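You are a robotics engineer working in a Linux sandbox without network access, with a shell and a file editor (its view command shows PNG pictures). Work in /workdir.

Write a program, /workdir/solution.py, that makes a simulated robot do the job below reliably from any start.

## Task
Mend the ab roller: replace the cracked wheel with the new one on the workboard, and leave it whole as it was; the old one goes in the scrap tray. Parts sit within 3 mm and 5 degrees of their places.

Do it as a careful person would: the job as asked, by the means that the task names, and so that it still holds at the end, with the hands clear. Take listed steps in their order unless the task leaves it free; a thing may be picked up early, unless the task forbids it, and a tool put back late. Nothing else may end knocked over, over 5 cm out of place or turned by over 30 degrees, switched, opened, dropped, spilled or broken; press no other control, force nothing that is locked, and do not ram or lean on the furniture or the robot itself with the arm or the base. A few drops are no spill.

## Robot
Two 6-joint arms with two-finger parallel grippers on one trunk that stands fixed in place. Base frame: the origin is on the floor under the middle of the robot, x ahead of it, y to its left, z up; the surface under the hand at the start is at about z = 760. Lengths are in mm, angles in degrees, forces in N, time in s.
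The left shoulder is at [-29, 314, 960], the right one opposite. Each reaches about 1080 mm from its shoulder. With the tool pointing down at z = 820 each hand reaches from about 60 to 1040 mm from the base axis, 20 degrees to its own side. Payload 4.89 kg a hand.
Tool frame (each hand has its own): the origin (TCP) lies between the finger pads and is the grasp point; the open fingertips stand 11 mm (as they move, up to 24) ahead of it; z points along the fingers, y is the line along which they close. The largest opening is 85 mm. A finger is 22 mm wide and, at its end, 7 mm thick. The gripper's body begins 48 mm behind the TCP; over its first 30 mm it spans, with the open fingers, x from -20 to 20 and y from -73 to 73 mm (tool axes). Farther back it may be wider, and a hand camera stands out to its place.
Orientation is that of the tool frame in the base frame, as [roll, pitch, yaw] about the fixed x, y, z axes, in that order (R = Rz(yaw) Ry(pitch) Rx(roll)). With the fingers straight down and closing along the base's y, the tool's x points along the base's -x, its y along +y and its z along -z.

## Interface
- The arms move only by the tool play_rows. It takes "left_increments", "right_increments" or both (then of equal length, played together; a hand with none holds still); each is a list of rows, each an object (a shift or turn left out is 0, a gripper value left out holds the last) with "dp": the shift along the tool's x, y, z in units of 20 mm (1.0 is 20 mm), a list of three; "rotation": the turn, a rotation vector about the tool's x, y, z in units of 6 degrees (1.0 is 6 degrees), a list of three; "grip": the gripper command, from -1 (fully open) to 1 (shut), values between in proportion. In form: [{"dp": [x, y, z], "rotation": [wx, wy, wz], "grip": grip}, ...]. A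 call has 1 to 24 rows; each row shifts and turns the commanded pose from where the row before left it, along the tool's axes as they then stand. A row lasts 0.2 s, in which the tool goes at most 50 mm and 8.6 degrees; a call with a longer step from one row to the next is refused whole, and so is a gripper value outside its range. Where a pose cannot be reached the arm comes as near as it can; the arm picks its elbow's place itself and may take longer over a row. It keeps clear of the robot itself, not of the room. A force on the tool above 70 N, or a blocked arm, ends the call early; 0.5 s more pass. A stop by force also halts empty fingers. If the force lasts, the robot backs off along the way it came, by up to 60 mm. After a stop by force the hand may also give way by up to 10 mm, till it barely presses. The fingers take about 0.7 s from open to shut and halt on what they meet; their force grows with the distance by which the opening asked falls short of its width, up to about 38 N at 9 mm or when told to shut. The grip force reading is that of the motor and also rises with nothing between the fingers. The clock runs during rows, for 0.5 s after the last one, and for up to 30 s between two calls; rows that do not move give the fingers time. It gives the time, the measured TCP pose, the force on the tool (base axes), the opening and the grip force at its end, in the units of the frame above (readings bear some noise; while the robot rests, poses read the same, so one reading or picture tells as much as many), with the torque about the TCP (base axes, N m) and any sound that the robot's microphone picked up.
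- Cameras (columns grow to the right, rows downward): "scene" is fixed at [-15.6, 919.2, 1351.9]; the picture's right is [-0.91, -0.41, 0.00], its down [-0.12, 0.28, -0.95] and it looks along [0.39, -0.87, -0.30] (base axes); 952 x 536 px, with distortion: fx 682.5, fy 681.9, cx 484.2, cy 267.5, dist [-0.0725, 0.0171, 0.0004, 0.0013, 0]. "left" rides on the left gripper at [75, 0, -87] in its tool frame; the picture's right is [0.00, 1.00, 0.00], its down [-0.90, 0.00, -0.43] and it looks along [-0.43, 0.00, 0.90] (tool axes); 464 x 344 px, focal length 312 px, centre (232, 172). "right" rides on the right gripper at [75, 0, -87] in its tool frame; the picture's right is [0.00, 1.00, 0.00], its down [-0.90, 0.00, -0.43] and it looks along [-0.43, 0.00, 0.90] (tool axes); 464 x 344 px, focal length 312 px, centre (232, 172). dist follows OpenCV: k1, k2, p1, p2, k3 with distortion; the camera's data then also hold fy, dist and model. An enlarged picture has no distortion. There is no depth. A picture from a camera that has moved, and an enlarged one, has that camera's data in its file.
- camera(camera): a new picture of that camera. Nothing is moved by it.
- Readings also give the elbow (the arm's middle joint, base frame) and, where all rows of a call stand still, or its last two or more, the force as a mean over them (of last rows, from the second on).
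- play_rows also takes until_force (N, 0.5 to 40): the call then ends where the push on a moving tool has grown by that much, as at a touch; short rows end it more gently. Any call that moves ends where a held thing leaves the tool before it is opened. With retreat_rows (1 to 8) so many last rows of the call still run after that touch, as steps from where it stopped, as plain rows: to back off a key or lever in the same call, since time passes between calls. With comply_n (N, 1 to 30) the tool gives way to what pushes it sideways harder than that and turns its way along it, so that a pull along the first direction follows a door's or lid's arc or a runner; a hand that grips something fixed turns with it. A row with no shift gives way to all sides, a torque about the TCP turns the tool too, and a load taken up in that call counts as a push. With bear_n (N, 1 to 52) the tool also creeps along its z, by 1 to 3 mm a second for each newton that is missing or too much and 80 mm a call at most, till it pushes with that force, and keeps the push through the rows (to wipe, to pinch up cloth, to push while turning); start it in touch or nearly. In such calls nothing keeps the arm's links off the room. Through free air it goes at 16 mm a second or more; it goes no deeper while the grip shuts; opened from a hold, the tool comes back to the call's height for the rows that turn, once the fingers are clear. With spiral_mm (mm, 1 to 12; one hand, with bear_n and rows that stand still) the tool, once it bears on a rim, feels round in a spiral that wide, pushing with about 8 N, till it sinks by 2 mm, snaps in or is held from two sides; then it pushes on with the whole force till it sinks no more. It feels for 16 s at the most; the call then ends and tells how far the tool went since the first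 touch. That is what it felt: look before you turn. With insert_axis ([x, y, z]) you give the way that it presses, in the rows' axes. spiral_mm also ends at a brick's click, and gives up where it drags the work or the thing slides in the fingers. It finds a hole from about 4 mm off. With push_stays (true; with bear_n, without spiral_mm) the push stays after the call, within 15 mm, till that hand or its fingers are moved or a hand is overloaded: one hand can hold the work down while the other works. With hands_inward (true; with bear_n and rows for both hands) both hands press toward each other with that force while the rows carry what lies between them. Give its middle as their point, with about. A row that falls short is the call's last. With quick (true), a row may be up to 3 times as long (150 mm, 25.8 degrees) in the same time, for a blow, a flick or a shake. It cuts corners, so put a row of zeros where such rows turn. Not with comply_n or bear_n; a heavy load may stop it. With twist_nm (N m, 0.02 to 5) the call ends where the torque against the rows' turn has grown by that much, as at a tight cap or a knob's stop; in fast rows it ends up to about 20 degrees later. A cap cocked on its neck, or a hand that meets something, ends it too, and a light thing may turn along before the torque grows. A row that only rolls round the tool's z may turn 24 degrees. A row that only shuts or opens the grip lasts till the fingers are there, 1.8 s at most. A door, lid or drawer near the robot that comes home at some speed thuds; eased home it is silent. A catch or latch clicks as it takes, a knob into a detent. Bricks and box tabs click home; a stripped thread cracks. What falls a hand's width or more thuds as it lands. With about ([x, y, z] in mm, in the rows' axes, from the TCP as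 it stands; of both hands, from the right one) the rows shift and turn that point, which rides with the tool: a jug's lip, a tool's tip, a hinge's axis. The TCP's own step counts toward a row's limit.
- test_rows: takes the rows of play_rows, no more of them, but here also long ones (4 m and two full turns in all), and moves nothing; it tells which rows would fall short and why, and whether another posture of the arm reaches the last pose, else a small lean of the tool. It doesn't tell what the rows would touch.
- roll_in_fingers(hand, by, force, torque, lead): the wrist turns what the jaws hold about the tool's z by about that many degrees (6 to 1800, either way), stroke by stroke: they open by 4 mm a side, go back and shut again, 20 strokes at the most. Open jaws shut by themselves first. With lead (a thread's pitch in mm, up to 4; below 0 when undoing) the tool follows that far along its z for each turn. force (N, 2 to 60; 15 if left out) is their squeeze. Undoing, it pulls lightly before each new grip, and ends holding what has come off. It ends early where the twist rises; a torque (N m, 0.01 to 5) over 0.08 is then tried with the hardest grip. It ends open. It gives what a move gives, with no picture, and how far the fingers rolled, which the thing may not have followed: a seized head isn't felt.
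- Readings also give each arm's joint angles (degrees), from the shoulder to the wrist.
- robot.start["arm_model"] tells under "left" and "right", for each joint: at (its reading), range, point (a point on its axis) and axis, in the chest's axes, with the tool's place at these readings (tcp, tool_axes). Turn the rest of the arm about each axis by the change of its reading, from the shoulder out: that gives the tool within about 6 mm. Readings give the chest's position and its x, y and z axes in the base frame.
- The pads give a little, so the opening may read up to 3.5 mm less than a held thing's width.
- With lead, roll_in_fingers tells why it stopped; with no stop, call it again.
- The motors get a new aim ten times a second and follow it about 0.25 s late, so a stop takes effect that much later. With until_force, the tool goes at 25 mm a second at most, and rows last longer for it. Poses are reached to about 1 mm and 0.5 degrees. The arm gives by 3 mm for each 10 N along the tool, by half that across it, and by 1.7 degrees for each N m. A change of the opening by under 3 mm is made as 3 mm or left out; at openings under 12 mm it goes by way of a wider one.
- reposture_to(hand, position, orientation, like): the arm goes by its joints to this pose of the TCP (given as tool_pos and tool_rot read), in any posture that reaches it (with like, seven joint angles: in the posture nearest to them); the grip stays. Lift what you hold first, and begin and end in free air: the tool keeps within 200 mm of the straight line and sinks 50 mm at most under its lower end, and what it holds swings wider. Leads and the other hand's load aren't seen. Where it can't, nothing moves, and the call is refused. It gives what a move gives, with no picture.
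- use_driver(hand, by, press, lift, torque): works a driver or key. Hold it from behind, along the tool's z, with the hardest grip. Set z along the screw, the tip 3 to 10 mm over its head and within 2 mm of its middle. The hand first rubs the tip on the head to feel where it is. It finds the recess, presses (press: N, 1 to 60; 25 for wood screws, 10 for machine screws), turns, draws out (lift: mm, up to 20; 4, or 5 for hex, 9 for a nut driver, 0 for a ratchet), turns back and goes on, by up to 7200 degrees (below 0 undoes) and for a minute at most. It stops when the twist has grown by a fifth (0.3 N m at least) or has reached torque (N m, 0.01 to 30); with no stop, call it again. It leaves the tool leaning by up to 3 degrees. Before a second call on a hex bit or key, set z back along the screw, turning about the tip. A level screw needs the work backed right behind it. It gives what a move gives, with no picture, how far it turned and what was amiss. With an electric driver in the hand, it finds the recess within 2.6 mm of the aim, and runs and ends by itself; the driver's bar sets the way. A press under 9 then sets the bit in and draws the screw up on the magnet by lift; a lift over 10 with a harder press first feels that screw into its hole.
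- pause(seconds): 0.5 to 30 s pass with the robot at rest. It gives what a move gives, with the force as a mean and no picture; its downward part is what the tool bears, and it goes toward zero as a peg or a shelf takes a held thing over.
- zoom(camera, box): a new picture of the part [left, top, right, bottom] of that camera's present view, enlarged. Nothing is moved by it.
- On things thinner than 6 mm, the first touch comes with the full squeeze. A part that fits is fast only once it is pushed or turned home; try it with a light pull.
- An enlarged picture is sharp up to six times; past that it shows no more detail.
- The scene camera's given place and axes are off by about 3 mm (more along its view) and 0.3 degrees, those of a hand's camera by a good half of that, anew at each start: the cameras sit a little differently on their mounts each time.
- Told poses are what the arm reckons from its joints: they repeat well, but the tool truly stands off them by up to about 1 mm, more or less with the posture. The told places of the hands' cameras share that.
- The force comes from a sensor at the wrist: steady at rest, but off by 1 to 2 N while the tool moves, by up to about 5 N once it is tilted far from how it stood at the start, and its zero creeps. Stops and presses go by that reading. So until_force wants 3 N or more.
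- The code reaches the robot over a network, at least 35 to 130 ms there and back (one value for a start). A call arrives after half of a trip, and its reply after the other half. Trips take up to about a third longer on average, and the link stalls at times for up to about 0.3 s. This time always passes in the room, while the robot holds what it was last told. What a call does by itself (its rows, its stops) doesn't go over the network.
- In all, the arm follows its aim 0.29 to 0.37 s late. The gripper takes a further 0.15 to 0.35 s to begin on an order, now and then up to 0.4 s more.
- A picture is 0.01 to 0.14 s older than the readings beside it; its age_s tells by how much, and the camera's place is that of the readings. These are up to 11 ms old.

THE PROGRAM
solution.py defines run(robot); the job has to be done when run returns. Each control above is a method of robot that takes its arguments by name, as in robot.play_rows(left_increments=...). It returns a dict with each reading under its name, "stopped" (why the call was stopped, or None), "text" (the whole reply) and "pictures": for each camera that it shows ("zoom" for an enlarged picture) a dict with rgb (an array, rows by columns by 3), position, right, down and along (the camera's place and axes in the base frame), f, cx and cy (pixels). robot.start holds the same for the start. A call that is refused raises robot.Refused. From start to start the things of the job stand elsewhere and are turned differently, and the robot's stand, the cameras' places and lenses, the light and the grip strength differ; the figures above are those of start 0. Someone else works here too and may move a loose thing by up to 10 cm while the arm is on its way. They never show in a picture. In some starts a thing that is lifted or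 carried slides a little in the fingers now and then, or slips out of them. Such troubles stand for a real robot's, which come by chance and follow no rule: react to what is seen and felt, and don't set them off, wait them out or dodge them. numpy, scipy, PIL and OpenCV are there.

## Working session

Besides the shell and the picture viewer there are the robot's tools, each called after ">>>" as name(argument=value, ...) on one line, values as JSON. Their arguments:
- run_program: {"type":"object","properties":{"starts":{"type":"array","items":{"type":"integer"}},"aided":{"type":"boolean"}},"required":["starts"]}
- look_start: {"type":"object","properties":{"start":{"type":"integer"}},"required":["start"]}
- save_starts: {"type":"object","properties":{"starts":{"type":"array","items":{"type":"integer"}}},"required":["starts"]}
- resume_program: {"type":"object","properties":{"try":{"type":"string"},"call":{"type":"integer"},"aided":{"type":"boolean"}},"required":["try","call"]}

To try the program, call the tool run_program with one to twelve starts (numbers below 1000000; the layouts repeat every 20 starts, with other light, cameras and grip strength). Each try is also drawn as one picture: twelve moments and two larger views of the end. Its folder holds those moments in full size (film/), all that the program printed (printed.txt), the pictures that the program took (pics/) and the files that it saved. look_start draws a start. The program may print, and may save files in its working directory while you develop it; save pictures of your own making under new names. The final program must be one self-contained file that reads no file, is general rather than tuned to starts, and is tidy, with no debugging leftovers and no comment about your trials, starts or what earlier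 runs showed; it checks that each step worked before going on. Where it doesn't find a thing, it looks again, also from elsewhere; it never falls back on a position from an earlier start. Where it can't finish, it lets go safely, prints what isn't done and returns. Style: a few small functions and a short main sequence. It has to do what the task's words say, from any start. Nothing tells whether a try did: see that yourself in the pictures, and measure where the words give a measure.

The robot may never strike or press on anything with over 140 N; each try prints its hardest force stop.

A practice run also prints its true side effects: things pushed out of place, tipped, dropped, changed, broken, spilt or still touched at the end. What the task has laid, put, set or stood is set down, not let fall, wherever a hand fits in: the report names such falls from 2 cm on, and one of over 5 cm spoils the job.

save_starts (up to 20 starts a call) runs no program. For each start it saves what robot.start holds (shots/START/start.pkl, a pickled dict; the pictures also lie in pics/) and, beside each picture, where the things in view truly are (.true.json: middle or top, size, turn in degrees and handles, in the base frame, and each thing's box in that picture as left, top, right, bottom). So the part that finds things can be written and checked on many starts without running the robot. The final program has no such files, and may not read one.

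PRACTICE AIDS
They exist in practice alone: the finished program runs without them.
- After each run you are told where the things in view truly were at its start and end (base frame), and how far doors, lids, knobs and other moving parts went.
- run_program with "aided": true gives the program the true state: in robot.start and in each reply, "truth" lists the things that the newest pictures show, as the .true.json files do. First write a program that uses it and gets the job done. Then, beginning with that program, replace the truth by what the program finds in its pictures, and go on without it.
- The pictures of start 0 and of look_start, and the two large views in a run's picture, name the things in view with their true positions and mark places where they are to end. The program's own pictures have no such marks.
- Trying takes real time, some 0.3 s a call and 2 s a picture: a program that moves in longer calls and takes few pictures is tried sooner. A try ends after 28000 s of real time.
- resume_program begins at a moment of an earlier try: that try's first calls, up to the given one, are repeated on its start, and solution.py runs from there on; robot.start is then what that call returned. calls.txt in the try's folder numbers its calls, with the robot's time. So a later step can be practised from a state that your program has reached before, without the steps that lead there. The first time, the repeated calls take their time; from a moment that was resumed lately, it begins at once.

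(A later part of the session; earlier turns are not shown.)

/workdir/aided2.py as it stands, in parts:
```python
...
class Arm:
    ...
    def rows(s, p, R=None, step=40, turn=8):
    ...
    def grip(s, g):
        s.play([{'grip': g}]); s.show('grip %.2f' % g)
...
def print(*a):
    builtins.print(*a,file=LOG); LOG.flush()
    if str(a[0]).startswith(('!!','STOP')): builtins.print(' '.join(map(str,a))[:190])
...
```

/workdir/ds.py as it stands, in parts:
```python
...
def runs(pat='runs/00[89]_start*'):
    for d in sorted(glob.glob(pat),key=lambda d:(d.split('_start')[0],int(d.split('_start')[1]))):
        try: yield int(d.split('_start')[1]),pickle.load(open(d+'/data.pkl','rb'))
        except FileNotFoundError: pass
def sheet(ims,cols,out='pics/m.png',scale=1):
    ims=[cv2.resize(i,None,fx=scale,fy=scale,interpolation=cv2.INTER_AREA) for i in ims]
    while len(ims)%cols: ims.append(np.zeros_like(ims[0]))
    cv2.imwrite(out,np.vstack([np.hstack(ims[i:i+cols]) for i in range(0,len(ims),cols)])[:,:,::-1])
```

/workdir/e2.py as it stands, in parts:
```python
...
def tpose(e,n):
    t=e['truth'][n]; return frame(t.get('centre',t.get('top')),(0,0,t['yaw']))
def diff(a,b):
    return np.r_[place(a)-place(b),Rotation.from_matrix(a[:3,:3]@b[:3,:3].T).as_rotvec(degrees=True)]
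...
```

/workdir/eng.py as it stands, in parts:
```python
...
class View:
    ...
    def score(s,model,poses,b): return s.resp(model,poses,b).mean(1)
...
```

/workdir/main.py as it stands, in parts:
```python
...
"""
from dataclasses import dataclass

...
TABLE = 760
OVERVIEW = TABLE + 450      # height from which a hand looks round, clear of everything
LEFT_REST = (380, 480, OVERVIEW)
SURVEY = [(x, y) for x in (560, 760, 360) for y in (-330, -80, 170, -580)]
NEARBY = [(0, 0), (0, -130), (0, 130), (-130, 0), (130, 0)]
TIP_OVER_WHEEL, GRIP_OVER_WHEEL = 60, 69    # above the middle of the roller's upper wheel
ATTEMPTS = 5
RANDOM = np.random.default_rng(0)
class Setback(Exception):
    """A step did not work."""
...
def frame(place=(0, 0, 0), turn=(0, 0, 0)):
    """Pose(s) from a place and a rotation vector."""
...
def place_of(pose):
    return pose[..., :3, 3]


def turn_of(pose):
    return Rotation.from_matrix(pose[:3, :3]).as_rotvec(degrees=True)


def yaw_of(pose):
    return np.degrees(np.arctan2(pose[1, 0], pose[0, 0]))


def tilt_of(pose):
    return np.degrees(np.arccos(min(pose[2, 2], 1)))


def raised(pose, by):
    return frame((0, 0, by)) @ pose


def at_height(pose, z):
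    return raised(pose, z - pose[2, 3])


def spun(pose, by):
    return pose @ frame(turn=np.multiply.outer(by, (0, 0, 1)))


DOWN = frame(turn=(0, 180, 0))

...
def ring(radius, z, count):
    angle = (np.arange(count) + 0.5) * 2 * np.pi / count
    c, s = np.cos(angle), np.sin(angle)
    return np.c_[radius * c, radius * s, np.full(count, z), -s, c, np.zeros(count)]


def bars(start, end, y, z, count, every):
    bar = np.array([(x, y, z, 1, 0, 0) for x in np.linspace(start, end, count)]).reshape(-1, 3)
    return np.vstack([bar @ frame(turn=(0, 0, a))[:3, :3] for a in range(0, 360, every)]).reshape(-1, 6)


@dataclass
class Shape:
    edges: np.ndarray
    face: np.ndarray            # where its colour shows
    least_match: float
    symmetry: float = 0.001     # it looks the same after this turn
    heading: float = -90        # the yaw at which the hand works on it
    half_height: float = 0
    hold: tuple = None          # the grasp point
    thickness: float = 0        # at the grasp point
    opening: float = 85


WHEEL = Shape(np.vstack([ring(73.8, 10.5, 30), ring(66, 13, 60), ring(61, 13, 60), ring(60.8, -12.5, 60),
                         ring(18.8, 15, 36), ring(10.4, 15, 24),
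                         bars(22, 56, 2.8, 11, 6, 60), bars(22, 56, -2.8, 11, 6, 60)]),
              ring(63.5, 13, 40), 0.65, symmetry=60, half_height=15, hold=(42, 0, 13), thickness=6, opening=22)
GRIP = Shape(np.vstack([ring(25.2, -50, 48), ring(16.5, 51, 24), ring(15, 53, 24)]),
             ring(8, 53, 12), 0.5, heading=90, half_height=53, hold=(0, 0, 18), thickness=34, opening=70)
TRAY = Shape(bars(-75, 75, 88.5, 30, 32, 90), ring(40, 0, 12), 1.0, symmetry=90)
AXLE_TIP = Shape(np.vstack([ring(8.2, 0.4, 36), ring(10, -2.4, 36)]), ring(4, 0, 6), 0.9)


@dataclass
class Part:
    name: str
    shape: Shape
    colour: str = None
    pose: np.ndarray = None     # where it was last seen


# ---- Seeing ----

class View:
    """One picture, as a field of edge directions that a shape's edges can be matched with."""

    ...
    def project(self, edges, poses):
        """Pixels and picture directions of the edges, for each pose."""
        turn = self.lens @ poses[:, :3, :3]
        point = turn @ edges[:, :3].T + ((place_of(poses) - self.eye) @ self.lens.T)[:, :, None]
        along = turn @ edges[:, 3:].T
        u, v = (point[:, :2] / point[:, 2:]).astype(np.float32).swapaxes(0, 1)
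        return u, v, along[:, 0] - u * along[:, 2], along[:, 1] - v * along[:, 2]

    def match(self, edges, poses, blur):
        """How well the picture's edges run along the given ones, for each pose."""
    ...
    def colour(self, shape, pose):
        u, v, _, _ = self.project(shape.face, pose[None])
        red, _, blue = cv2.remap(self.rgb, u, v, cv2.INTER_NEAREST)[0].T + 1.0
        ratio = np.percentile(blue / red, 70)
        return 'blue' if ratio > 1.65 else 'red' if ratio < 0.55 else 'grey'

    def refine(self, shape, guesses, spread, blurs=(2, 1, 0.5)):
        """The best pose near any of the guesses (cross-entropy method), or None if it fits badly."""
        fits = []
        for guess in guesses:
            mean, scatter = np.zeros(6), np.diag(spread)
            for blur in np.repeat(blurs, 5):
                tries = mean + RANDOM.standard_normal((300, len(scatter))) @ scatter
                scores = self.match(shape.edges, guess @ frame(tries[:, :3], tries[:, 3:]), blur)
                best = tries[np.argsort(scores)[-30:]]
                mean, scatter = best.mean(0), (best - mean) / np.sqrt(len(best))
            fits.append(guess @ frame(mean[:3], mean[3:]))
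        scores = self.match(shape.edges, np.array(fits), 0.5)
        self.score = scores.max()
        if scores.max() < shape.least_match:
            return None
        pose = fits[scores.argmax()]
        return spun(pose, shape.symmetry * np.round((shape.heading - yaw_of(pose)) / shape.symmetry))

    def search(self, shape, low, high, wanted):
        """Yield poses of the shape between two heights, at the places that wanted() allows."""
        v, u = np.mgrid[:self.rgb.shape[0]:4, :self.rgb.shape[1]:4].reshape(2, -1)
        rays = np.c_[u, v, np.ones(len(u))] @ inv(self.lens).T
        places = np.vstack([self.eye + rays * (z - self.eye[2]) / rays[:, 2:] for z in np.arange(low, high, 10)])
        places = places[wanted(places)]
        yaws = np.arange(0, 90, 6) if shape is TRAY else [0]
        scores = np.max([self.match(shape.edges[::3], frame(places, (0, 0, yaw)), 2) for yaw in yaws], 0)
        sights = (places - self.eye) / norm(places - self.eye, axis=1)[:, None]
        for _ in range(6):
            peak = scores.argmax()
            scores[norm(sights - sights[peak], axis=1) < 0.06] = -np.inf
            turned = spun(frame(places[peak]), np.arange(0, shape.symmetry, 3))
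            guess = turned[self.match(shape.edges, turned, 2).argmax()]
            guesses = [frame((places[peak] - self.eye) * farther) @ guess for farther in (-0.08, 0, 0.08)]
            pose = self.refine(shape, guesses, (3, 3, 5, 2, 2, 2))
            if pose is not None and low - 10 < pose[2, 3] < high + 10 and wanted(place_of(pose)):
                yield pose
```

```bash
cd /workdir && cat > t2.py <<'E'
from main import *; import ds,sys
from e2 import tpose,diff
def draw(v,shape,pose,im=None,col=(255,255,0),k=1.5):
    if im is None: im=cv2.resize(v.rgb,None,fx=k,fy=k,interpolation=cv2.INTER_CUBIC)
    u,w,_,_=v.project(shape.edges,pose[None])
    for a,b in zip(u[0],w[0]): cv2.circle(im,(int((a+.5)*k),int((b+.5)*k)),1,col,-1)
    return im
if __name__=='__main__':
  rng=np.random.default_rng(2); ims=[];N=0
  for s,d in ds.runs():
    for e in d:
        if e['held']!='grip': continue
        shape=GRIP; t=tpose(e,'grip'); v=View(e['pic']); T=np.eye(4); T[:3,:3]=e['R']; T[:3,3]=e['p']
        g=inv(T)@t; g=frame(place_of(g))@DOWN
        off=frame((rng.normal()*2,0,rng.uniform(-12,0)),(0,rng.uniform(-4,4),0))
        p=v.refine(shape,[T@frame((0,0,z))@off@g for z in(0,5,10,15)],(3,1.5,3,.3,3,1),(4,2,1,.5)); sc=v.score; N+=1
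        if p is None or tilt_of(p)>3:
            q=v.refine(shape,[T@g],(1,1,1,.3,1,1)); print(s,e['label'],place_of(g).round(1),place_of(off).round(1),turn_of(off).round(1),sc.round(2),v.score.round(2))
            ims.append(draw(v,shape,q,draw(v,shape,p),(255,0,255)))
  print(N)
  if ims: ds.sheet(ims[:4],2)
E
time python t2.py
```

```text
4 grip grasped [-0.2  0.4 18.3] [ 2.3  0.  -6.6] [ 0.  -1.5  0. ] 0.58 0.51
4 grip lifted [ 0.   0.4 17.7] [ 0.6  0.  -2.8] [ 0.  -3.5  0. ] 0.72 0.85
4 grip aimed [ 0.3  0.4 17.2] [-0.3  0.  -0.3] [0.  0.9 0. ] 0.57 0.69
4 grip threaded [ 0.3  0.1 17.7] [ 1.5  0.  -8.9] [0. 1. 0.] 0.59 0.63
4 pulled [ 0.2  0.4 17.5] [ 1.6  0.  -5.4] [0.  2.3 0. ] 0.61 0.68
12 grip grasped [ 0.1  0.  18.1] [-2.5  0.  -9.6] [ 0.  -3.6  0. ] 0.61 0.79
173
real	0m26.546s
user	0m26.493s
sys	0m0.224s
```

View /workdir/pics/m.png

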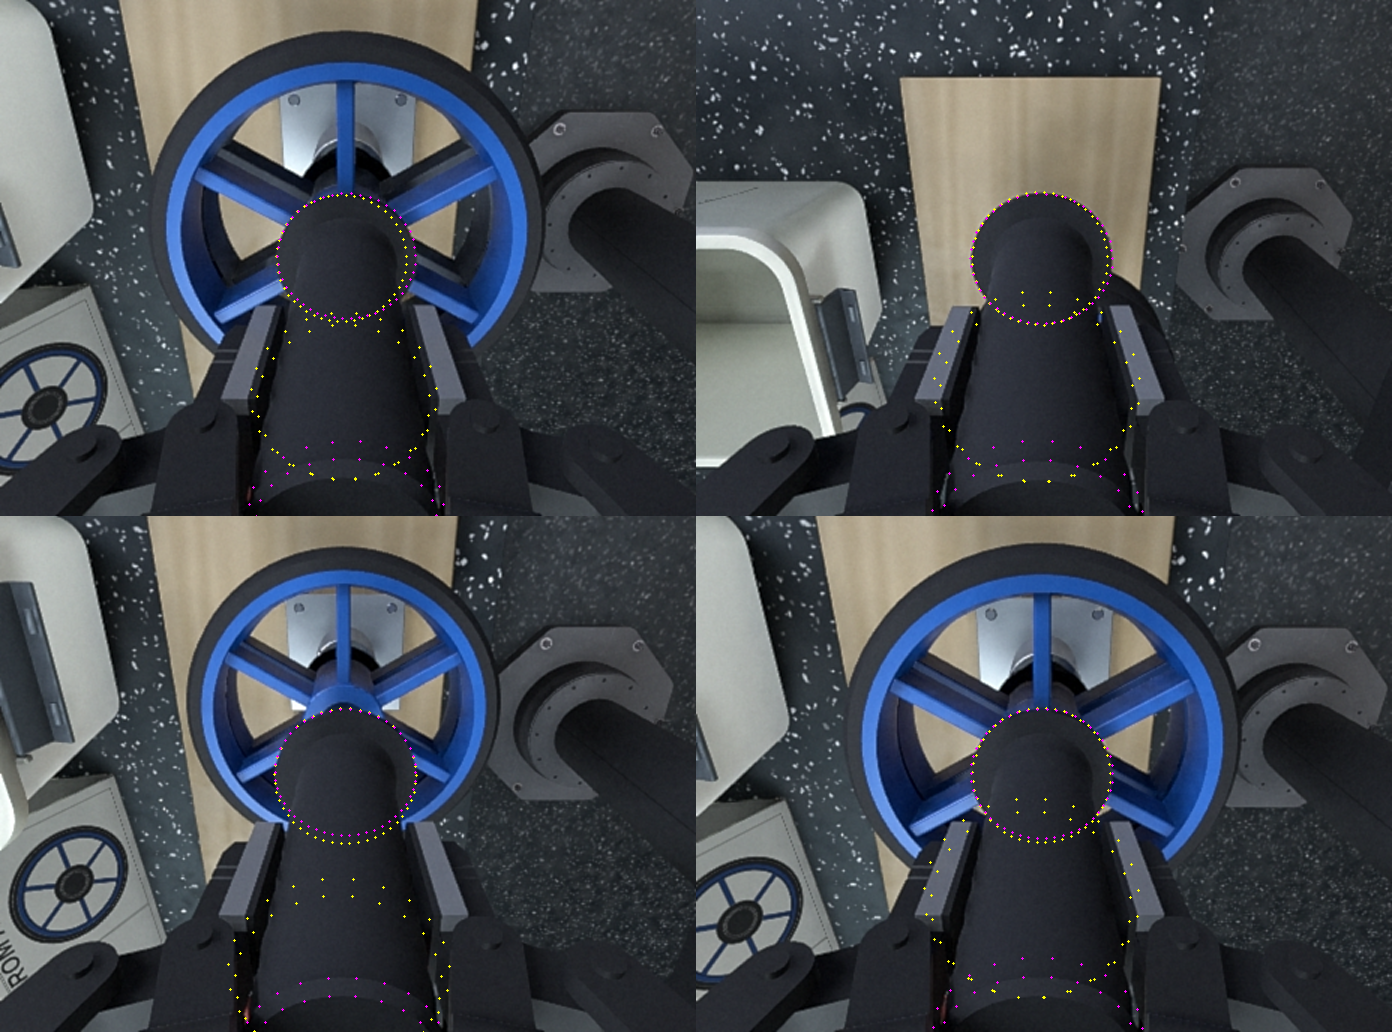

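```bash
cd /workdir && sed -i 's/^if __name__==.__main__.:/from dataclasses import replace\nHG=replace(GRIP,edges=GRIP.edges[(GRIP.edges[:,2]<0)|(GRIP.edges[:,0]<-7)])\nif __name__=="__main__":/; s/shape=GRIP;/shape=HG;/; s/N+=1/N+=1; S.append([sc,*diff(p,t)[:3]] if p is not None else [sc,0,0,0])/; s/ims=\[\];N=0/ims=[];N=0;S=[]/; s/  print(N)/  print(N,np.min(S,0),np.median(S,0),np.max(S,0))/' t2.py && python t2.py
```

```text
173 [ 0.81 -3.66 -1.67 -3.74] [ 1.14  0.21  0.14 -0.42] [1.68 2.55 1.82 6.  ]
```

```bash
cd /workdir && python - <<'E'
s=open('main.py').read()
head=s[:s.index('@dataclass\nclass Shape')]
head=head.replace("from dataclasses import dataclass","from contextlib import contextmanager, suppress\nfrom dataclasses import dataclass, replace")
head=head.replace("LEFT_REST = (380, 480, OVERVIEW)","LEFT_REST = (380, 420, OVERVIEW)")
head=head.replace('''DOWN = frame(turn=(0, 180, 0))''','''def upright(place, yaw):
    return frame(place, (0, 0, yaw))


def apart(a, b):
    """The level distance between two poses."""
    return norm((place_of(a) - place_of(b))[..., :2], axis=-1)


DOWN = frame(turn=(0, 180, 0))''')
view=s[s.index('# ---- Seeing'):]
view=view[:view.index('    def refine')]
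rest='''@dataclass
class Shape:
    edges: np.ndarray
    least_match: float
    face: np.ndarray = None     # where its colour shows
    symmetry: float = 0.001     # it looks the same after this turn
    heading: float = -90        # the yaw at which the hand works on it
    half_height: float = 0
    hold: np.ndarray = None     # the pose of the tool that grasps it
    thickness: float = 0        # between the fingers
    opening: float = 85


WHEEL = Shape(np.vstack([ring(73.8, 10.5, 30), ring(66, 13, 60), ring(61, 13, 60), ring(60.8, -12.5, 60),
                         ring(18.8, 15, 36), ring(10.4, 15, 24),
                         bars(22, 56, 2.8, 11, 6, 60), bars(22, 56, -2.8, 11, 6, 60)]),
              0.65, ring(63.5, 13, 40), symmetry=60, half_height=15,
              hold=frame((42, 0, 14)) @ DOWN, thickness=6, opening=22)
GRIP = Shape(np.vstack([ring(25.2, -50, 48), ring(16.5, 51, 24), ring(15, 53, 24)]),
             0.55, ring(8, 53, 12), heading=90, half_height=53,
             hold=frame((0, 0, 18)) @ DOWN, thickness=34, opening=70)
HELD_GRIP = replace(GRIP, edges=GRIP.edges[(GRIP.edges[:, 2] < 0) | (GRIP.edges[:, 0] < -7)])
TRAY = Shape(bars(-75, 75, 88.5, 30, 32, 90), 1.0, ring(40, 0, 12), symmetry=90)
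AXLE_TIP = Shape(np.vstack([ring(8.2, 0.4, 36), ring(10, -2.4, 36)]), 0.9)


@dataclass(eq=False)
class Part:
    name: str
    shape: Shape
    colour: str = None
    pose: np.ndarray = None     # where it was last seen


'''+view+'''    def refine(self, shape, guesses, spread, blurs=(2, 1, 0.5)):
        """The best pose near any of the guesses (cross-entropy method), or None if it fits badly."""
        fits = []
        for guess in guesses:
            mean, scatter = np.zeros(6), np.diag(spread)
            for blur in np.repeat(blurs, 5):
                tries = mean + RANDOM.standard_normal((300, len(scatter))) @ scatter
                scores = self.match(shape.edges, guess @ frame(tries[:, :3], tries[:, 3:]), blur)
                best = tries[np.argsort(scores)[-30:]]
                mean, scatter = best.mean(0), (best - mean) / np.sqrt(len(best))
            fits.append(guess @ frame(mean[:3], mean[3:]))
        scores = self.match(shape.edges, np.array(fits), 0.5)
        if scores.max() < shape.least_match:
            return None
        pose = fits[scores.argmax()]
        return spun(pose, shape.symmetry * np.round((shape.heading - yaw_of(pose)) / shape.symmetry))

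    def search(self, shape, colour, low, high, allowed):
        """The best pose of the shape between two heights, among those that are allowed, or None."""
        v, u = np.mgrid[:self.rgb.shape[0]:4, :self.rgb.shape[1]:4].reshape(2, -1)
        rays = np.c_[u, v, np.ones(len(u))] @ inv(self.lens).T
        rays = rays[rays[:, 2] < 0]
        poses = frame(np.vstack([self.eye + rays * (z - self.eye[2]) / rays[:, 2:] for z in np.arange(low, high, 10)]))
        poses = poses[allowed(poses)]
        if not len(poses):
            return None
        yaws = range(0, 90, 6) if shape is TRAY else [0]
        scores = np.max([self.match(shape.edges[::3], spun(poses, yaw), 2) for yaw in yaws], 0)
        sights = place_of(poses) - self.eye
        directions, found = sights / norm(sights, axis=1)[:, None], []
        for _ in range(6):
            peak = scores.argmax()
            scores[norm(directions - directions[peak], axis=1) < 0.06] = -np.inf
            turned = spun(poses[peak], np.arange(0, shape.symmetry, 3))
            guess = turned[self.match(shape.edges, turned, 2).argmax()]
            pose = self.refine(shape, frame(np.outer((-0.08, 0, 0.08), sights[peak])) @ guess, (3, 3, 5, 2, 2, 2))
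            if (pose is not None and low - 10 < pose[2, 3] < high + 10 and allowed(pose)
                    and colour in (None, self.colour(shape, pose))):
                found.append(pose)
        return max(found, key=lambda pose: self.match(shape.edges, pose[None], 0.5)[0], default=None)


# ---- Moving ----

class Hand:
    def __init__(self, robot, side):
        self.robot, self.side, self.reading = robot, side, robot.start
        self.part = self.grasp = None       # what it carries, and that part's pose in the tool frame

    def read(self, name):
        return self.reading[f'{self.side}_{name}']

    @property
    def pose(self):
        turn = Rotation.from_euler('xyz', self.read('tool_rot'), degrees=True)
        return frame(self.read('tool_pos'), turn.as_rotvec(degrees=True))

    def play(self, rows, **options):
        """Play the rows and tell whether they were stopped."""
        for first in range(0, len(rows), 24):
            self.reading = self.robot.play_rows(**{f'{self.side}_increments': rows[first:first + 24]}, **options)
            if self.reading['stopped']:
                return True
        return False

    def rows_to(self, goal, step):
        """A straight way to the goal, on which the wrist never turns through its back."""
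        start, end = (np.r_[place_of(pose), turn_of(pose @ DOWN)] for pose in (self.pose, goal))
        count = int(max(norm((end - start)[:3]) / step, norm((end - start)[3:]) / 8)) + 1
        way = np.linspace(start, end, count + 1)
        poses = frame(way[:, :3], way[:, 3:]) @ DOWN
        return [{'dp': (place_of(row) / 20).tolist(), 'rotation': (turn_of(row) / 6).tolist()}
                for row in inv(poses[:-1]) @ poses[1:]]

    def move(self, goal, step=40):
        if self.play(self.rows_to(goal, step)) or norm(place_of(self.pose) - place_of(goal)) > 15:
            raise Setback(self.reading['stopped'] or f'the {self.side} hand fell short')

    def travel(self, goal, height):
        """Go up to the height, across, and down to the goal."""
        for pose in (at_height(self.pose, max(height, self.pose[2, 3])), at_height(goal, height), goal):
            if not np.allclose(pose, self.pose, atol=0.02) and not np.allclose(inv(pose) @ self.pose, np.eye(4), atol=0.02):
                self.move(pose)

    def touch(self, goal, force):
        """Go gently towards the goal and tell whether something was met."""
        return self.play(self.rows_to(goal, 5), until_force=force)

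    def open(self, width):
        self.part = None
        self.play([{'grip': 1 - 2 * width / 85}])

    def look(self):
        return View(self.robot.camera(camera=self.side)['pictures'][self.side])

    def holds(self, shape):
        return abs(self.read('gripper_width') - shape.thickness) < 2 + shape.thickness / 8

    def check_grasp(self, part):
        """See how the part sits in the fingers now: it may have slid, drooped or gone."""
        guesses = [raised(self.pose @ self.grasp, -slide) for slide in (0, 5, 10, 15)]
        shape = HELD_GRIP if part.shape is GRIP else part.shape
        pose = self.look().refine(shape, guesses, (3, 1.5, 3, 0.3, 3, 1), (4, 2, 1, 0.5))
        if pose is None or not self.holds(shape):
            raise Setback(f'the {part.name} is not properly in the fingers')
        part.pose, self.grasp = pose, inv(self.pose) @ pose


# ---- The job ----

class Mender:
    def __init__(self, robot):
        self.right, self.left = Hand(robot, 'right'), Hand(robot, 'left')
        self.upper, self.lower = Part('upper wheel', WHEEL), Part('lower wheel', WHEEL)
        self.new, self.grip = Part('new wheel', WHEEL, 'blue'), Part('grip', GRIP, 'grey')
        self.tray = Part('scrap tray', TRAY, 'red')
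        self.tip = None                     # the top of the axle
        self.clear = OVERVIEW               # the height at which the empty hand travels

    def search_from(self, viewpoints, part, low, high, allowed):
        for viewpoint in viewpoints:
            try:
                self.right.travel(viewpoint, viewpoint[2, 3])
            except Setback:
                continue
            view = self.right.look()
            pose = view.search(part.shape, part.colour, low, high, allowed)
            if pose is not None:
                part.pose, part.colour = pose, view.colour(part.shape, pose)
                return
        raise Setback(f'the {part.name} is not to be seen')

    def survey(self):
        """Find the roller, the new wheel and the tray before anything is touched."""
        self.left.travel(frame(LEFT_REST) @ DOWN, OVERVIEW)
        viewpoints = [upright((x, y, OVERVIEW), 90) @ DOWN for x, y in SURVEY]
        self.search_from(viewpoints, self.upper, TABLE + 110, TABLE + 240, lambda poses: poses[..., 0, 3] > 200)
        for part, low in ((self.new, TABLE + 15), (self.tray, TABLE)):
            viewpoints.sort(key=lambda viewpoint: apart(viewpoint, self.right.pose))
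            self.search_from(viewpoints, part, low, low + 70, lambda poses: apart(poses, self.upper.pose) > 120)
        self.clear = self.upper.pose[2, 3] + 175
        self.tip = raised(self.upper.pose, TIP_OVER_WHEEL)
        self.find(self.upper, GRIP.heading)
        self.tip, self.grip.pose = raised(self.upper.pose, TIP_OVER_WHEEL), raised(self.upper.pose, GRIP_OVER_WHEEL)

    def find(self, part, heading=None):
        """Find the part again, at or round the place where it was last seen."""
        last, heading = part.pose, heading or part.shape.heading
        others = [other.pose for other in (self.upper, self.lower, self.new) if other is not part and other.pose is not None]

        def allowed(poses):
            free = [norm(place_of(poses) - place_of(other), axis=-1) > 20 for other in others]
            return np.all([apart(poses, last) < 250, *free], axis=0)

        back = 50 - 0.27 * (self.clear - last[2, 3])
        viewpoints = [upright((last[0, 3] + x, last[1, 3] + y, self.clear), heading) @ frame((back, 0, 0)) @ DOWN for x, y in NEARBY]
        low = TABLE + part.shape.half_height
        self.search_from(viewpoints, part, low, low + 40 if part is self.tray else self.tip[2, 3] + part.shape.half_height - 25, allowed)

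    def look_closely(self, part):
        """Measure the part from just above, with the hand ready to take it."""
        shape = part.shape
        self.right.travel(part.pose @ frame((0, 0, 35 + shape.half_height)) @ shape.hold, self.clear)
        pose = self.right.look().refine(shape, [part.pose], (3, 3, 3, 1, 1, 1))
        if pose is None:
            raise Setback(f'the {part.name} is not where it was')
        part.pose = upright(place_of(pose), yaw_of(pose)) if tilt_of(pose) < 3 else pose
'''
open('main.py','w').write(head+rest)
E
```

```text
(no output)
```

```bash
cd /workdir && python - <<'E'
s=open('main.py').read()
s=s[:s.index("    def search(self, shape")]
s=s.replace("from contextlib import contextmanager, suppress","from contextlib import suppress")
s=s.replace("    colour: str = None\n    pose: np.ndarray = None     # where it was last seen\n","    colour: str\n    pose: np.ndarray = None     # where it was last seen\n")
s+='''    def search(self, part, low, high, allowed):
        """The part's best pose between two heights, among those that are allowed, or None."""
        shape, found = part.shape, []
        v, u = np.mgrid[:self.rgb.shape[0]:4, :self.rgb.shape[1]:4].reshape(2, -1)
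        rays = np.c_[u, v, np.ones(len(u))] @ inv(self.lens).T
        poses = frame(np.vstack([self.eye + rays * (z - self.eye[2]) / rays[:, 2:] for z in np.arange(low, high, 10)]))
        poses = poses[allowed(poses)]
        if not len(poses):
            return None
        yaws = range(0, 90, 6) if shape is TRAY else [0]
        scores = np.max([self.match(shape.edges[::3], spun(poses, yaw), 2) for yaw in yaws], 0)
        sights = place_of(poses) - self.eye
        directions = sights / norm(sights, axis=1)[:, None]
        for _ in range(6):
            peak = scores.argmax()
            scores[norm(directions - directions[peak], axis=1) < 0.06] = -np.inf
            turned = spun(poses[peak], np.arange(0, shape.symmetry, 3))
            guess = turned[self.match(shape.edges, turned, 2).argmax()]
            found.append(self.refine(shape, frame(np.outer((-0.08, 0, 0.08), sights[peak])) @ guess, (3, 3, 5, 2, 2, 2)))
        if part.pose is not None:
            found.append(self.refine(shape, [part.pose], (3, 3, 3, 1, 1, 1)))
        found = [pose for pose in found if pose is not None and low - 10 < pose[2, 3] < high + 10
                 and allowed(pose) and self.colour(shape, pose) == part.colour]
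        return max(found, key=lambda pose: self.match(shape.edges, pose[None], 0.5)[0], default=None)


# ---- Moving ----

class Hand:
    def __init__(self, robot, side):
        self.robot, self.side, self.reading = robot, side, robot.start
        self.grasp = None       # the pose, in the tool frame, of the part that it carries

    def read(self, name):
        return self.reading[f'{self.side}_{name}']

    @property
    def pose(self):
        turn = Rotation.from_euler('xyz', self.read('tool_rot'), degrees=True)
        return frame(self.read('tool_pos'), turn.as_rotvec(degrees=True))

    def play(self, rows, **options):
        """Play the rows and tell whether they were stopped."""
        for first in range(0, len(rows), 24):
            self.reading = self.robot.play_rows(**{f'{self.side}_increments': rows[first:first + 24]}, **options)
            if self.reading['stopped']:
                return True
        return False

    def rows_to(self, goal, step):
        """A straight way to the goal, on which the wrist never turns through its back."""
        start, end = (np.r_[place_of(pose), turn_of(pose @ DOWN)] for pose in (self.pose, goal))
        count = int(max(norm((end - start)[:3]) / step, norm((end - start)[3:]) / 8)) + 1
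        way = np.linspace(start, end, count + 1)
        poses = frame(way[:, :3], way[:, 3:]) @ DOWN
        return [{'dp': (place_of(row) / 20).tolist(), 'rotation': (turn_of(row) / 6).tolist()}
                for row in inv(poses[:-1]) @ poses[1:]]

    def move(self, goal, step=40):
        if self.play(self.rows_to(goal, step)) or norm(place_of(self.pose) - place_of(goal)) > 15:
            raise Setback(self.reading['stopped'] or f'the {self.side} hand fell short')

    def touch(self, goal, force):
        """Go gently towards the goal and tell whether something was met."""
        return self.play(self.rows_to(goal, 5), until_force=force)

    def descend(self, goal):
        """Go down to a goal in free air, gently over the last stretch."""
        if self.pose[2, 3] > goal[2, 3] + 70:
            self.move(raised(goal, 50))
        if self.touch(goal, 8):
            raise Setback(self.reading['stopped'])

    def travel(self, goal, height):
        """Go up to the height, across, and down to the goal."""
        if self.pose[2, 3] < height - 5:
            self.move(at_height(self.pose, height))
        self.move(at_height(goal, max(height, goal[2, 3])))
        if goal[2, 3] < height - 1:
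            self.descend(goal)

    def open(self, width):
        self.grasp = None
        self.play([{'grip': 1 - 2 * width / 85}])

    def look(self):
        return View(self.robot.camera(camera=self.side)['pictures'][self.side])

    def holds(self, part):
        return abs(self.read('gripper_width') - part.shape.thickness) < 2 + part.shape.thickness / 8

    def check_grasp(self, part):
        """See how the part sits in the fingers now: it may have slid, drooped or gone."""
        expected = part.pose if self.grasp is None else self.pose @ self.grasp
        shape = HELD_GRIP if part.shape is GRIP else part.shape
        guesses = [raised(expected, -slide) for slide in (0, 5, 10, 15)]
        pose = self.look().refine(shape, guesses, (3, 1.5, 3, 0.3, 3, 1), (4, 2, 1, 0.5))
        if pose is None or not self.holds(part):
            raise Setback(f'the {part.name} is not properly in the fingers')
        part.pose, self.grasp = pose, inv(self.pose) @ pose


# ---- The job ----

class Mender:
    def __init__(self, robot):
        self.right, self.left = Hand(robot, 'right'), Hand(robot, 'left')
        self.good, self.cracked = Part('good wheel', WHEEL, 'blue'), Part('cracked wheel', WHEEL, 'grey')
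        self.new, self.grip = Part('new wheel', WHEEL, 'blue'), Part('grip', GRIP, 'grey')
        self.tray = Part('scrap tray', TRAY, 'red')
        self.tip = None             # the top of the axle
        self.clear = OVERVIEW       # the height at which the empty hand travels

    def search_from(self, viewpoints, part, low, high, allowed):
        for viewpoint in viewpoints:
            with suppress(Setback):
                self.right.travel(viewpoint, viewpoint[2, 3])
                pose = self.right.look().search(part, low, high, allowed)
                if pose is not None:
                    part.pose = pose
                    return
        raise Setback(f'the {part.name} is not to be seen')

    def survey(self):
        """Find the roller, the new wheel and the tray before anything is touched."""
        self.left.travel(frame(LEFT_REST) @ DOWN, OVERVIEW)
        viewpoints = [upright((x, y, OVERVIEW), GRIP.heading) @ DOWN for x, y in SURVEY]
        self.search_from(viewpoints, self.good, TABLE + 110, TABLE + 240, lambda poses: poses[..., 0, 3] > 0)
        for part, low in ((self.new, TABLE + 15), (self.tray, TABLE)):
            viewpoints.sort(key=lambda viewpoint: apart(viewpoint, self.right.pose))
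            self.search_from(viewpoints, part, low, low + 70, lambda poses: apart(poses, self.good.pose) > 120)
        self.tip = raised(self.good.pose, TIP_OVER_WHEEL)
        self.find(self.good, GRIP.heading)
        self.good.pose = levelled(self.good.pose)
        self.tip = raised(self.good.pose, TIP_OVER_WHEEL)
        self.grip.pose = upright(place_of(raised(self.good.pose, GRIP_OVER_WHEEL)), GRIP.heading)
        self.cracked.pose = raised(self.good.pose, -2 * WHEEL.half_height)

    def find(self, part, heading=None):
        """Find the part again, at or round the place where it was last seen."""
        last, top = part.pose, self.tip[2, 3]
        twins = [wheel.pose for wheel in (self.good, self.new) if wheel is not part and wheel.colour == part.colour]

        def allowed(poses):
            distinct = [norm(place_of(poses) - place_of(twin), axis=-1) > 20 for twin in twins]
            return np.all([apart(poses, last) < 250, *distinct], axis=0)

        self.clear = top + 115
        viewpoints = [upright((last[0, 3] + x, last[1, 3] + y, self.clear), heading or part.shape.heading)
                      @ frame((-25, 0, 0)) @ DOWN for x, y in NEARBY]
        low = TABLE + part.shape.half_height
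        self.search_from(viewpoints, part, low, low + (70 if part is self.tray else top - TABLE - 30), allowed)

    def look_closely(self, part):
        """Measure the part from just above it, following it if it has shifted a little."""
        for _ in range(3):
            expected = part.pose
            self.right.descend(above(part))
            pose = self.right.look().refine(part.shape, [expected], (3, 3, 3, 1, 1, 1))
            if pose is None:
                break
            part.pose = levelled(pose)
            if apart(pose, expected) < 3:
                return
        raise Setback(f'the {part.name} is not where it was')

    def on_axle(self, pose):
        return apart(pose, self.tip) < 12 and pose[2, 3] > self.tip[2, 3] - 110

    def aside(self, shape, distance, ahead):
        """A place to set a part down, on the roller's side that is away from the tray."""
        away = place_of(self.tip) - place_of(self.tray.pose)
        x, y = place_of(self.tip)[:2] + distance * away[:2] / norm(away[:2])
        return upright((x + ahead, y, self.tray.pose[2, 3] + shape.half_height + 5), shape.heading)

    def in_tray(self):
        self.find(self.tray)
        return upright(place_of(raised(self.tray.pose, WHEEL.half_height + 5)), WHEEL.heading)

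    def on_seat(self, shape, seat):
        """The seat, centred under the axle's tip as seen from where the hand will thread the part."""
        for gap in (8, 30, 55):
            entry = upright(place_of(raised(self.tip, shape.half_height + gap)), yaw_of(seat))
            self.right.travel(entry @ shape.hold, self.clear)
            guesses = self.tip @ frame([(0, 0, 0), (4, 4, 0), (4, -4, 0), (-4, 4, 0), (-4, -4, 0)])
            tip = self.right.look().refine(AXLE_TIP, guesses, (2, 2, 0, 0, 0, 0))
            if tip is not None:
                self.tip = tip
                break
        return upright((*place_of(self.tip)[:2], seat[2, 3]), yaw_of(seat))

    def take(self, part):
        hand = self.right
        hand.open(part.shape.opening)
        self.find(part)
        part.pose = levelled(part.pose)
        hand.travel(above(part), self.clear)
        self.look_closely(part)
        goal = part.pose @ part.shape.hold
        if hand.touch(goal, 8) and hand.pose[2, 3] > goal[2, 3] + 8:
            raise Setback(f'the fingers cannot get down to the {part.name}')
        hand.open(0)
        origin = part.pose
        hand.check_grasp(part)
        if part is self.grip and self.on_axle(origin):
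            self.pull_off()
        return origin

    def pull_off(self):
        """Pull the grasped grip off the axle while the left fingertips press on a spoke."""
        right, left = self.right, self.left
        spoke = spun(self.good.pose, 60 * round((150 - yaw_of(self.good.pose)) / 60))
        press = spoke @ frame((48, 0, 12), (0, 0, 180)) @ frame(turn=(0, -40, 0)) @ DOWN @ frame((-11, 0, -24))
        standoff = spoke @ frame((60, 0, 80)) @ inv(spoke) @ press
        grasp, right.grasp = right.grasp, None
        try:
            left.open(0)
            left.move(standoff)
            left.move(raised(press, 15), 20)
            if not left.touch(raised(press, -12), 8):
                raise Setback('the left hand missed the spoke')
            start, weight = right.pose, right.read('ft_force')[2]
            right.play(right.rows_to(raised(start, 30), 2.5))
            if abs(right.read('ft_force')[2] - weight) > 10 or not right.holds(self.grip):
                right.open(GRIP.opening)
                raise Setback('the grip does not come off')
            right.grasp = grasp
        finally:
            left.move(standoff)
            left.move(frame(LEFT_REST) @ DOWN)

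    def put(self, part, target):
        """Carry the held part over the axle's height to the target, set it down and see that it is there."""
        hand, half = self.right, part.shape.half_height
        threading = self.on_axle(target)
        carry = self.tip[2, 3] + half + 25
        entry = carry - 17 if threading else target[2, 3] + 40
        hand.move(raised(hand.pose, carry - (hand.pose @ hand.grasp)[2, 3]), 15)
        hand.move(at_height(target, carry) @ inv(hand.grasp))
        for _ in range(2):
            hand.check_grasp(part)
            hand.descend(at_height(target, entry) @ inv(hand.grasp))
        hanging = hand.read('ft_force')[2]
        self.lower(part, target, threading)
        if threading and part is self.grip:
            self.press_home(hanging)
        hand.open(part.shape.opening)
        hand.move(hand.pose @ frame((0, 0, -35 - half)), 20)
        self.look_closely(part)
        twist = yaw_of(inv(target) @ part.pose)
        if apart(part.pose, target) > 10 or part.pose[2, 3] > target[2, 3] + 3 or threading and abs(twist) > 2.5:
            raise Setback(f'the {part.name} does not sit as it should')

    def lower(self, part, target, threading):
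        """Lower the part till it rests; if it catches on the axle, feel for the way in."""
        hand = self.right
        for _ in range(3):
            touched = hand.touch(raised(hand.pose, target[2, 3] - 30 - (hand.pose @ hand.grasp)[2, 3]), 5)
            hand.check_grasp(part)
            if touched and part.pose[2, 3] < target[2, 3] + 4:
                return
            if threading:
                hand.play([{}] * 2, bear_n=8, spiral_mm=4, insert_axis=(-hand.pose[2, :3]).tolist())
        raise Setback(f'the {part.name} does not go down')

    def press_home(self, hanging):
        """Press the grip on; it is fast when a small lift takes the roller's weight along."""
        hand = self.right
        for _ in range(3):
            rest = hand.pose
            hand.play([{}] * 12, bear_n=50)
            hand.move(raised(rest, 5), 2.5)
            fast = hanging - hand.read('ft_force')[2] > 3
            hand.touch(raised(rest, -15), 8)
            if fast:
                return
        hand.open(GRIP.opening)
        raise Setback('the grip does not snap on')

    def let_go(self, part, origin):
        """After a setback: put back what is still held, open the fingers and rise."""
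        hand = self.right
        if hand.grasp is not None and hand.holds(part):
            with suppress(Setback):
                self.put(part, origin)
        if hand.grasp is not None:
            if hand.holds(part):
                hand.touch(at_height(hand.pose, TABLE), 5)
            part.pose = upright(place_of(hand.pose @ hand.grasp), part.shape.heading)
        hand.open(part.shape.opening)
        hand.play(hand.rows_to(at_height(hand.pose, self.clear), 20))

    def transfer(self, part, destination):
        """Take the part to where destination() says, starting over after a setback."""
        for _ in range(ATTEMPTS):
            origin = part.pose
            try:
                target = destination()
                origin = self.take(part)
                self.put(part, target)
                return
            except Setback as trouble:
                print(f'Setback with the {part.name}: {trouble}')
                self.let_go(part, origin)
        raise Setback(f'gave up on the {part.name}')


def run(robot):
    job = Mender(robot)
    grip, good, cracked, new = job.grip, job.good, job.cracked, job.new
    seats = {}

    def survey():
        job.survey()
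        seats.update({part: part.pose for part in (grip, good, cracked)})

    steps = [
        ('find the parts', survey),
        ('take the grip off', lambda: job.transfer(grip, lambda: job.aside(GRIP, 152, 65))),
        ('take the good wheel off', lambda: job.transfer(good, lambda: job.aside(WHEEL, 290, 35))),
        ('scrap the cracked wheel', lambda: job.transfer(cracked, job.in_tray)),
        ('fit the new wheel', lambda: job.transfer(new, lambda: job.on_seat(WHEEL, seats[cracked]))),
        ('refit the good wheel', lambda: job.transfer(good, lambda: job.on_seat(WHEEL, seats[good]))),
        ('refit the grip', lambda: job.transfer(grip, lambda: job.on_seat(GRIP, seats[grip]))),
    ]
    try:
        while steps:
            steps[0][1]()
            steps.pop(0)
        job.right.move(at_height(job.right.pose, OVERVIEW))
        print('The ab roller is mended.')
    except (Setback, robot.Refused) as trouble:
        print(f'Stopped: {trouble}. Not done: {", ".join(name for name, _ in steps)}.')
'''
s=s.replace('''def apart(a, b):''','''def levelled(pose):
    """The pose without a tilt so small that it is only noise."""
    return upright(place_of(pose), yaw_of(pose)) if tilt_of(pose) < 3 else pose


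def apart(a, b):''')
s=s.replace('''# ---- Seeing ----''','''def above(part):
    """The tool's pose from which it goes straight in to grasp the part."""
    return part.pose @ frame((0, 0, 35 + part.shape.half_height)) @ part.shape.hold


# ---- Seeing ----''')
s=s.replace("'blue' if ratio > 1.65","'blue' if ratio > 1.6")
open('main.py','w').write(s)
E
cat > dev_tail.py <<'E'


# ================= development wrapper =================
import builtins, time
_run = run
LOG = open('log.txt', 'w')
def log(*a):
    builtins.print(*a, file=LOG); LOG.flush()
np.set_printoptions(precision=1, suppress=True, linewidth=200)
def P(pose): return 'None' if pose is None else '%s y%.1f t%.1f' % (place_of(pose), yaw_of(pose), tilt_of(pose))
TRUTH = []; NPIC = [0]; CALLS = [0]
class Spy:
    def __init__(s, r): s.r, s.start, s.Refused = r, r.start, r.Refused
    def play_rows(s, **k):
        r = s.r.play_rows(**k); CALLS[0] += 1
        side = 'left' if 'left_increments' in k else 'right'; rows = k[side + '_increments']
        o = {a: b for a, b in k.items() if 'incr' not in a}
        log('  #%d %s n%d %s %s -> t%.0f %s %s F%s w%s %s' % (CALLS[0], side[0], len(rows), rows[0].get('grip', ''), o or '', r['t'], r[side + '_tool_pos'], r[side + '_tool_rot'], r[side + '_ft_force'], r[side + '_gripper_width'], (r['stopped'] or '')[:110]))
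        if 'spiral_mm' in k: builtins.print('   spiral', r[side + '_tool_pos'][2], (r['stopped'] or '')[:100])
        if 'heard' in r['text']: log('     ', [l for l in r['text'].split('\n') if 'heard' in l])
        return r
    def camera(s, **k):
        r = s.r.camera(**k); CALLS[0] += 1; NPIC[0] += 1
        TRUTH[:] = r.get('truth', []); log('  #%d picture' % CALLS[0])
        return r
def near_truth(shape, pose):
    names = {id(WHEEL): 'wheel', id(GRIP): 'grip', id(HELD_GRIP): 'grip', id(TRAY): 'scrap', id(AXLE_TIP): 'axle'}
    c = [t for t in TRUTH if names.get(id(shape), 'grip') in t['name']]
    if not c or pose is None: return ''
    t = min(c, key=lambda t: norm(np.array(t.get('centre', t.get('top'))) - place_of(pose)))
    return 'err %s truth y%s t%s' % (place_of(pose) - t.get('centre', t.get('top')), t.get('yaw'), t.get('tilt'))
_refine, _search, DEPTH = View.refine, View.search, [0]
def refine(s, shape, *a, **k):
    p = _refine(s, shape, *a, **k)
    if not DEPTH[0]: log('    refine', P(p), '' if p is None else 's%.2f' % s.match(shape.edges, p[None], .5)[0], near_truth(shape, p))
    return p
def search(s, part, *a, **k):
    DEPTH[0] += 1; t = time.time(); p = _search(s, part, *a, **k); DEPTH[0] -= 1
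    log('    search', part.name, P(p), '' if p is None else 's%.2f' % s.match(part.shape.edges, p[None], .5)[0], near_truth(part.shape, p), '%.1fs' % (time.time() - t))
    return p
View.refine, View.search = refine, search
def wrap(name):
    f = getattr(Mender, name)
    def g(s, *a, **k):
        log(name, *[x.name for x in a if isinstance(x, Part)]); return f(s, *a, **k)
    setattr(Mender, name, g)
for n in ('take', 'put', 'let_go', 'pull_off', 'press_home', 'on_seat', 'lower'): wrap(n)
def print(*a):
    log('PRINT', *a); builtins.print(' '.join(map(str, a))[:170], '#%d' % CALLS[0])
def run(robot):
    _run(Spy(robot))
E
cat main.py dev_tail.py > solution.py
cat > t3.py <<'E'
from main import *; import ds,sys,time
from e2 import tpose,diff
np.set_printoptions(precision=1,suppress=True,linewidth=190)
for lab,n,shape,col,lo,hi in(('roller','grip',GRIP,'grey',813,1012),('grip near','grip',GRIP,'grey',813,1012),('roller','good',WHEEL,'blue',775,974),('old high','old',WHEEL,'grey',775,974),('roller','tray',TRAY,'red',760,830),('axle','grip',GRIP,'grey',813,1012)):
  out=[];t0=time.time()
  for s,d in list(ds.runs())[::2]:
    for e in [e for e in d if e['label']==lab][:1]:
        v=View(e['pic']); t=tpose(e,n); p=v.search(Part(n,shape,col),lo,hi,lambda P:apart(P,t)<250)
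        out.append('None' if p is None else '%s%.2f'%('' if norm(diff(p,t)[:3])<9 else 'BAD%s'%diff(p,t)[:3],v.match(shape.edges,p[None],.5)[0]))
  print(lab,n,*out,'%.1fs'%((time.time()-t0)/7))
E
python t3.py
```

```text
roller grip BAD[ -22.7  -36.6 -121.1]0.74 BAD[  24.8  -35.9 -130.8]0.80 BAD[  25.8  -36.9 -120.8]0.76 BAD[  21.3  -36.2 -125.2]0.76 BAD[  21.2  -34.9 -126. ]0.73 0.86 BAD[  25.9  -34.3 -132.2]0.78 0.9s
grip near grip 1.42 1.67 1.46 1.58 1.42 1.58 1.59 1.1s
roller good BAD[  10.8  184.9 -116.1]1.04 BAD[  12.2  184.7 -117.5]1.19 BAD[  12.3  185.7 -116.6]1.06 BAD[   7.8  185.1 -115.9]1.16 BAD[   7.6  186.3 -117.7]1.03 BAD[  10.5  185.4 -116.7]1.22 BAD[  12.3  186.4 -117.4]1.19 2.3s
old high old 1.05 1.17 1.07 1.15 1.06 1.16 1.18 2.3s
roller tray BAD[-2.1 -9.4  4.2]1.78 BAD[ -4.    5.5 -25.4]1.74 BAD[ -0.3 -40.5   5.1]1.39 BAD[-4.4 -9.9  4.7]1.90 BAD[-5.  -8.1  2.9]1.84 1.92 1.99 1.3s
axle grip BAD[-19.5 109.5   6.2]1.31 1.11 1.04 BAD[-17.6 108.3   7.5]1.32 BAD[-21.2 107.9  -2.1]1.22 1.22 BAD[-19.9 107.4   4.5]1.46 0.8s
```

```bash
cd /workdir && python - <<'E'
s=open('main.py').read()
old=s[s.index("        if part.pose is not None:\n            found.append"):s.index("# ---- Moving")]
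new='''        found = [(pose, 0) for pose in found if pose is not None and low - 10 < pose[2, 3] < high + 10]
        if part.pose is not None:       # most likely it is still where it was
            found.append((self.refine(shape, [part.pose], (3, 3, 3, 1, 1, 1)), 0.3))
        rated = [(self.match(shape.edges, pose[None], 0.5)[0] + bonus, pose) for pose, bonus in found
                 if pose is not None and allowed(pose) and self.colour(shape, pose) == part.colour]
        return max(rated, key=lambda entry: entry[0], default=(0, None))[1]


'''
s=s.replace(old,new)
old=s[s.index("        last, top = part.pose"):s.index("    def look_closely")]
new='''        last, board = part.pose, self.tip[2, 3] - TIP_OVER_BOARD
        twins = [wheel.pose for wheel in (self.good, self.new) if wheel is not part and wheel.colour == part.colour]

        def allowed(poses):
            z = poses[..., 2, 3]
            distinct = [(apart(poses, twin) > 120) | (abs(z - twin[2, 3]) > 20) for twin in twins]
            return np.all([apart(poses, last) < 250, (z < board + 90) | self.on_axle(poses), *distinct], axis=0)

        self.clear = self.tip[2, 3] + 115
        viewpoints = [upright((last[0, 3] + x, last[1, 3] + y, self.clear), heading or part.shape.heading)
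                      @ frame((-25, 0, 0)) @ DOWN for x, y in NEARBY]
        low = board - 15 + part.shape.half_height
        self.search_from(viewpoints, part, low, low + (40 if part is self.tray else 200), allowed)

'''
s=s.replace(old,new)
s=s.replace("return apart(pose, self.tip) < 12 and pose[2, 3] > self.tip[2, 3] - 110","return (apart(pose, self.tip) < 12) & (pose[..., 2, 3] > self.tip[2, 3] - 110)")
s=s.replace("self.tray.pose[2, 3] + shape.half_height + 5), shape.heading)","self.tip[2, 3] - TIP_OVER_BOARD + shape.half_height + 5), shape.heading)")
s=s.replace("ATTEMPTS = 5","TIP_OVER_BOARD = 215\nATTEMPTS = 5")
open('main.py','w').write(s)
E
cat main.py dev_tail.py > solution.py; python -c "import main"
```

```text
(no output)
```

>>> run_program(starts=[15], aided=true)

```text
start 15: the program ran to its end; ended at 565 s after 368 calls; force stops 0; side effects: none; picture: runs/010_start15/film.png
truly, at the start (base frame, mm): wheel middle [625.0, -20.0, 814.0], turned -76.0 degrees; wheel middle [615.0, -205.0, 929.0], turned -90.0 degrees; roller grip middle [615.0, -205.0, 998.0], turned -90.0 degrees; cracked wheel middle [615.0, -205.0, 899.0], turned -90.0 degrees; scrap top [633.0, 172.0, 778.0], turned -90.0 degrees; roller axle middle [615.0, -205.0, 883.0], turned -90.0 degrees; scrap tray middle [633.0, 172.0, 791.0], turned -90.0 degrees
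truly, at the end (base frame, mm): wheel middle [615.0, -205.0, 899.0], turned -91.0 degrees; wheel middle [615.0, -205.0, 929.0], turned -91.0 degrees; roller grip middle [615.0, -205.0, 998.0], turned -91.0 degrees; cracked wheel middle [631.0, 174.0, 793.0], turned -90.0 degrees; scrap top [633.0, 172.0, 778.0], turned -90.0 degrees; roller axle middle [615.0, -205.0, 883.0], turned -92.0 degrees; grey latch tongue middle [773.0, -223.0, 904.0], turned to 0.0 degrees (shut 0.0, open 20.0); A-marked box front latch middle [783.0, -223.0, 911.0], turned to 165.0 degrees (shut 0.0, open 165.0); workboard middle [645.0, -65.0, 798.0], turned -90.0 degrees; A-marked box middle [924.0, -223.0, 848.0], turned 0.0 degrees
truly, parts that move: A-marked box front latch turns from 0 (shut) to 165 (open) degrees: 165 at the start, 165 to 165 on the way, 165 at the end; grey latch tongue turns from 0 (shut) to 20 (open) degrees: 0 at the start, 0 to 0 on the way, 0 at the end; kitchen scale tare button slides from 0 (shut) to 2 (open) mm: -0 at the start, -0 to -0 on the way, -0 at the end
Setback with the grip: the grip does not snap on #184
Setback with the grip: the grip does not snap on #231
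Setback with the grip: the grip does not snap on #277
Setback with the grip: the right hand fell short #315
Setback with the grip: the grip does not snap on #366
Stopped: gave up on the grip. Not done: refit the grip. #368
```

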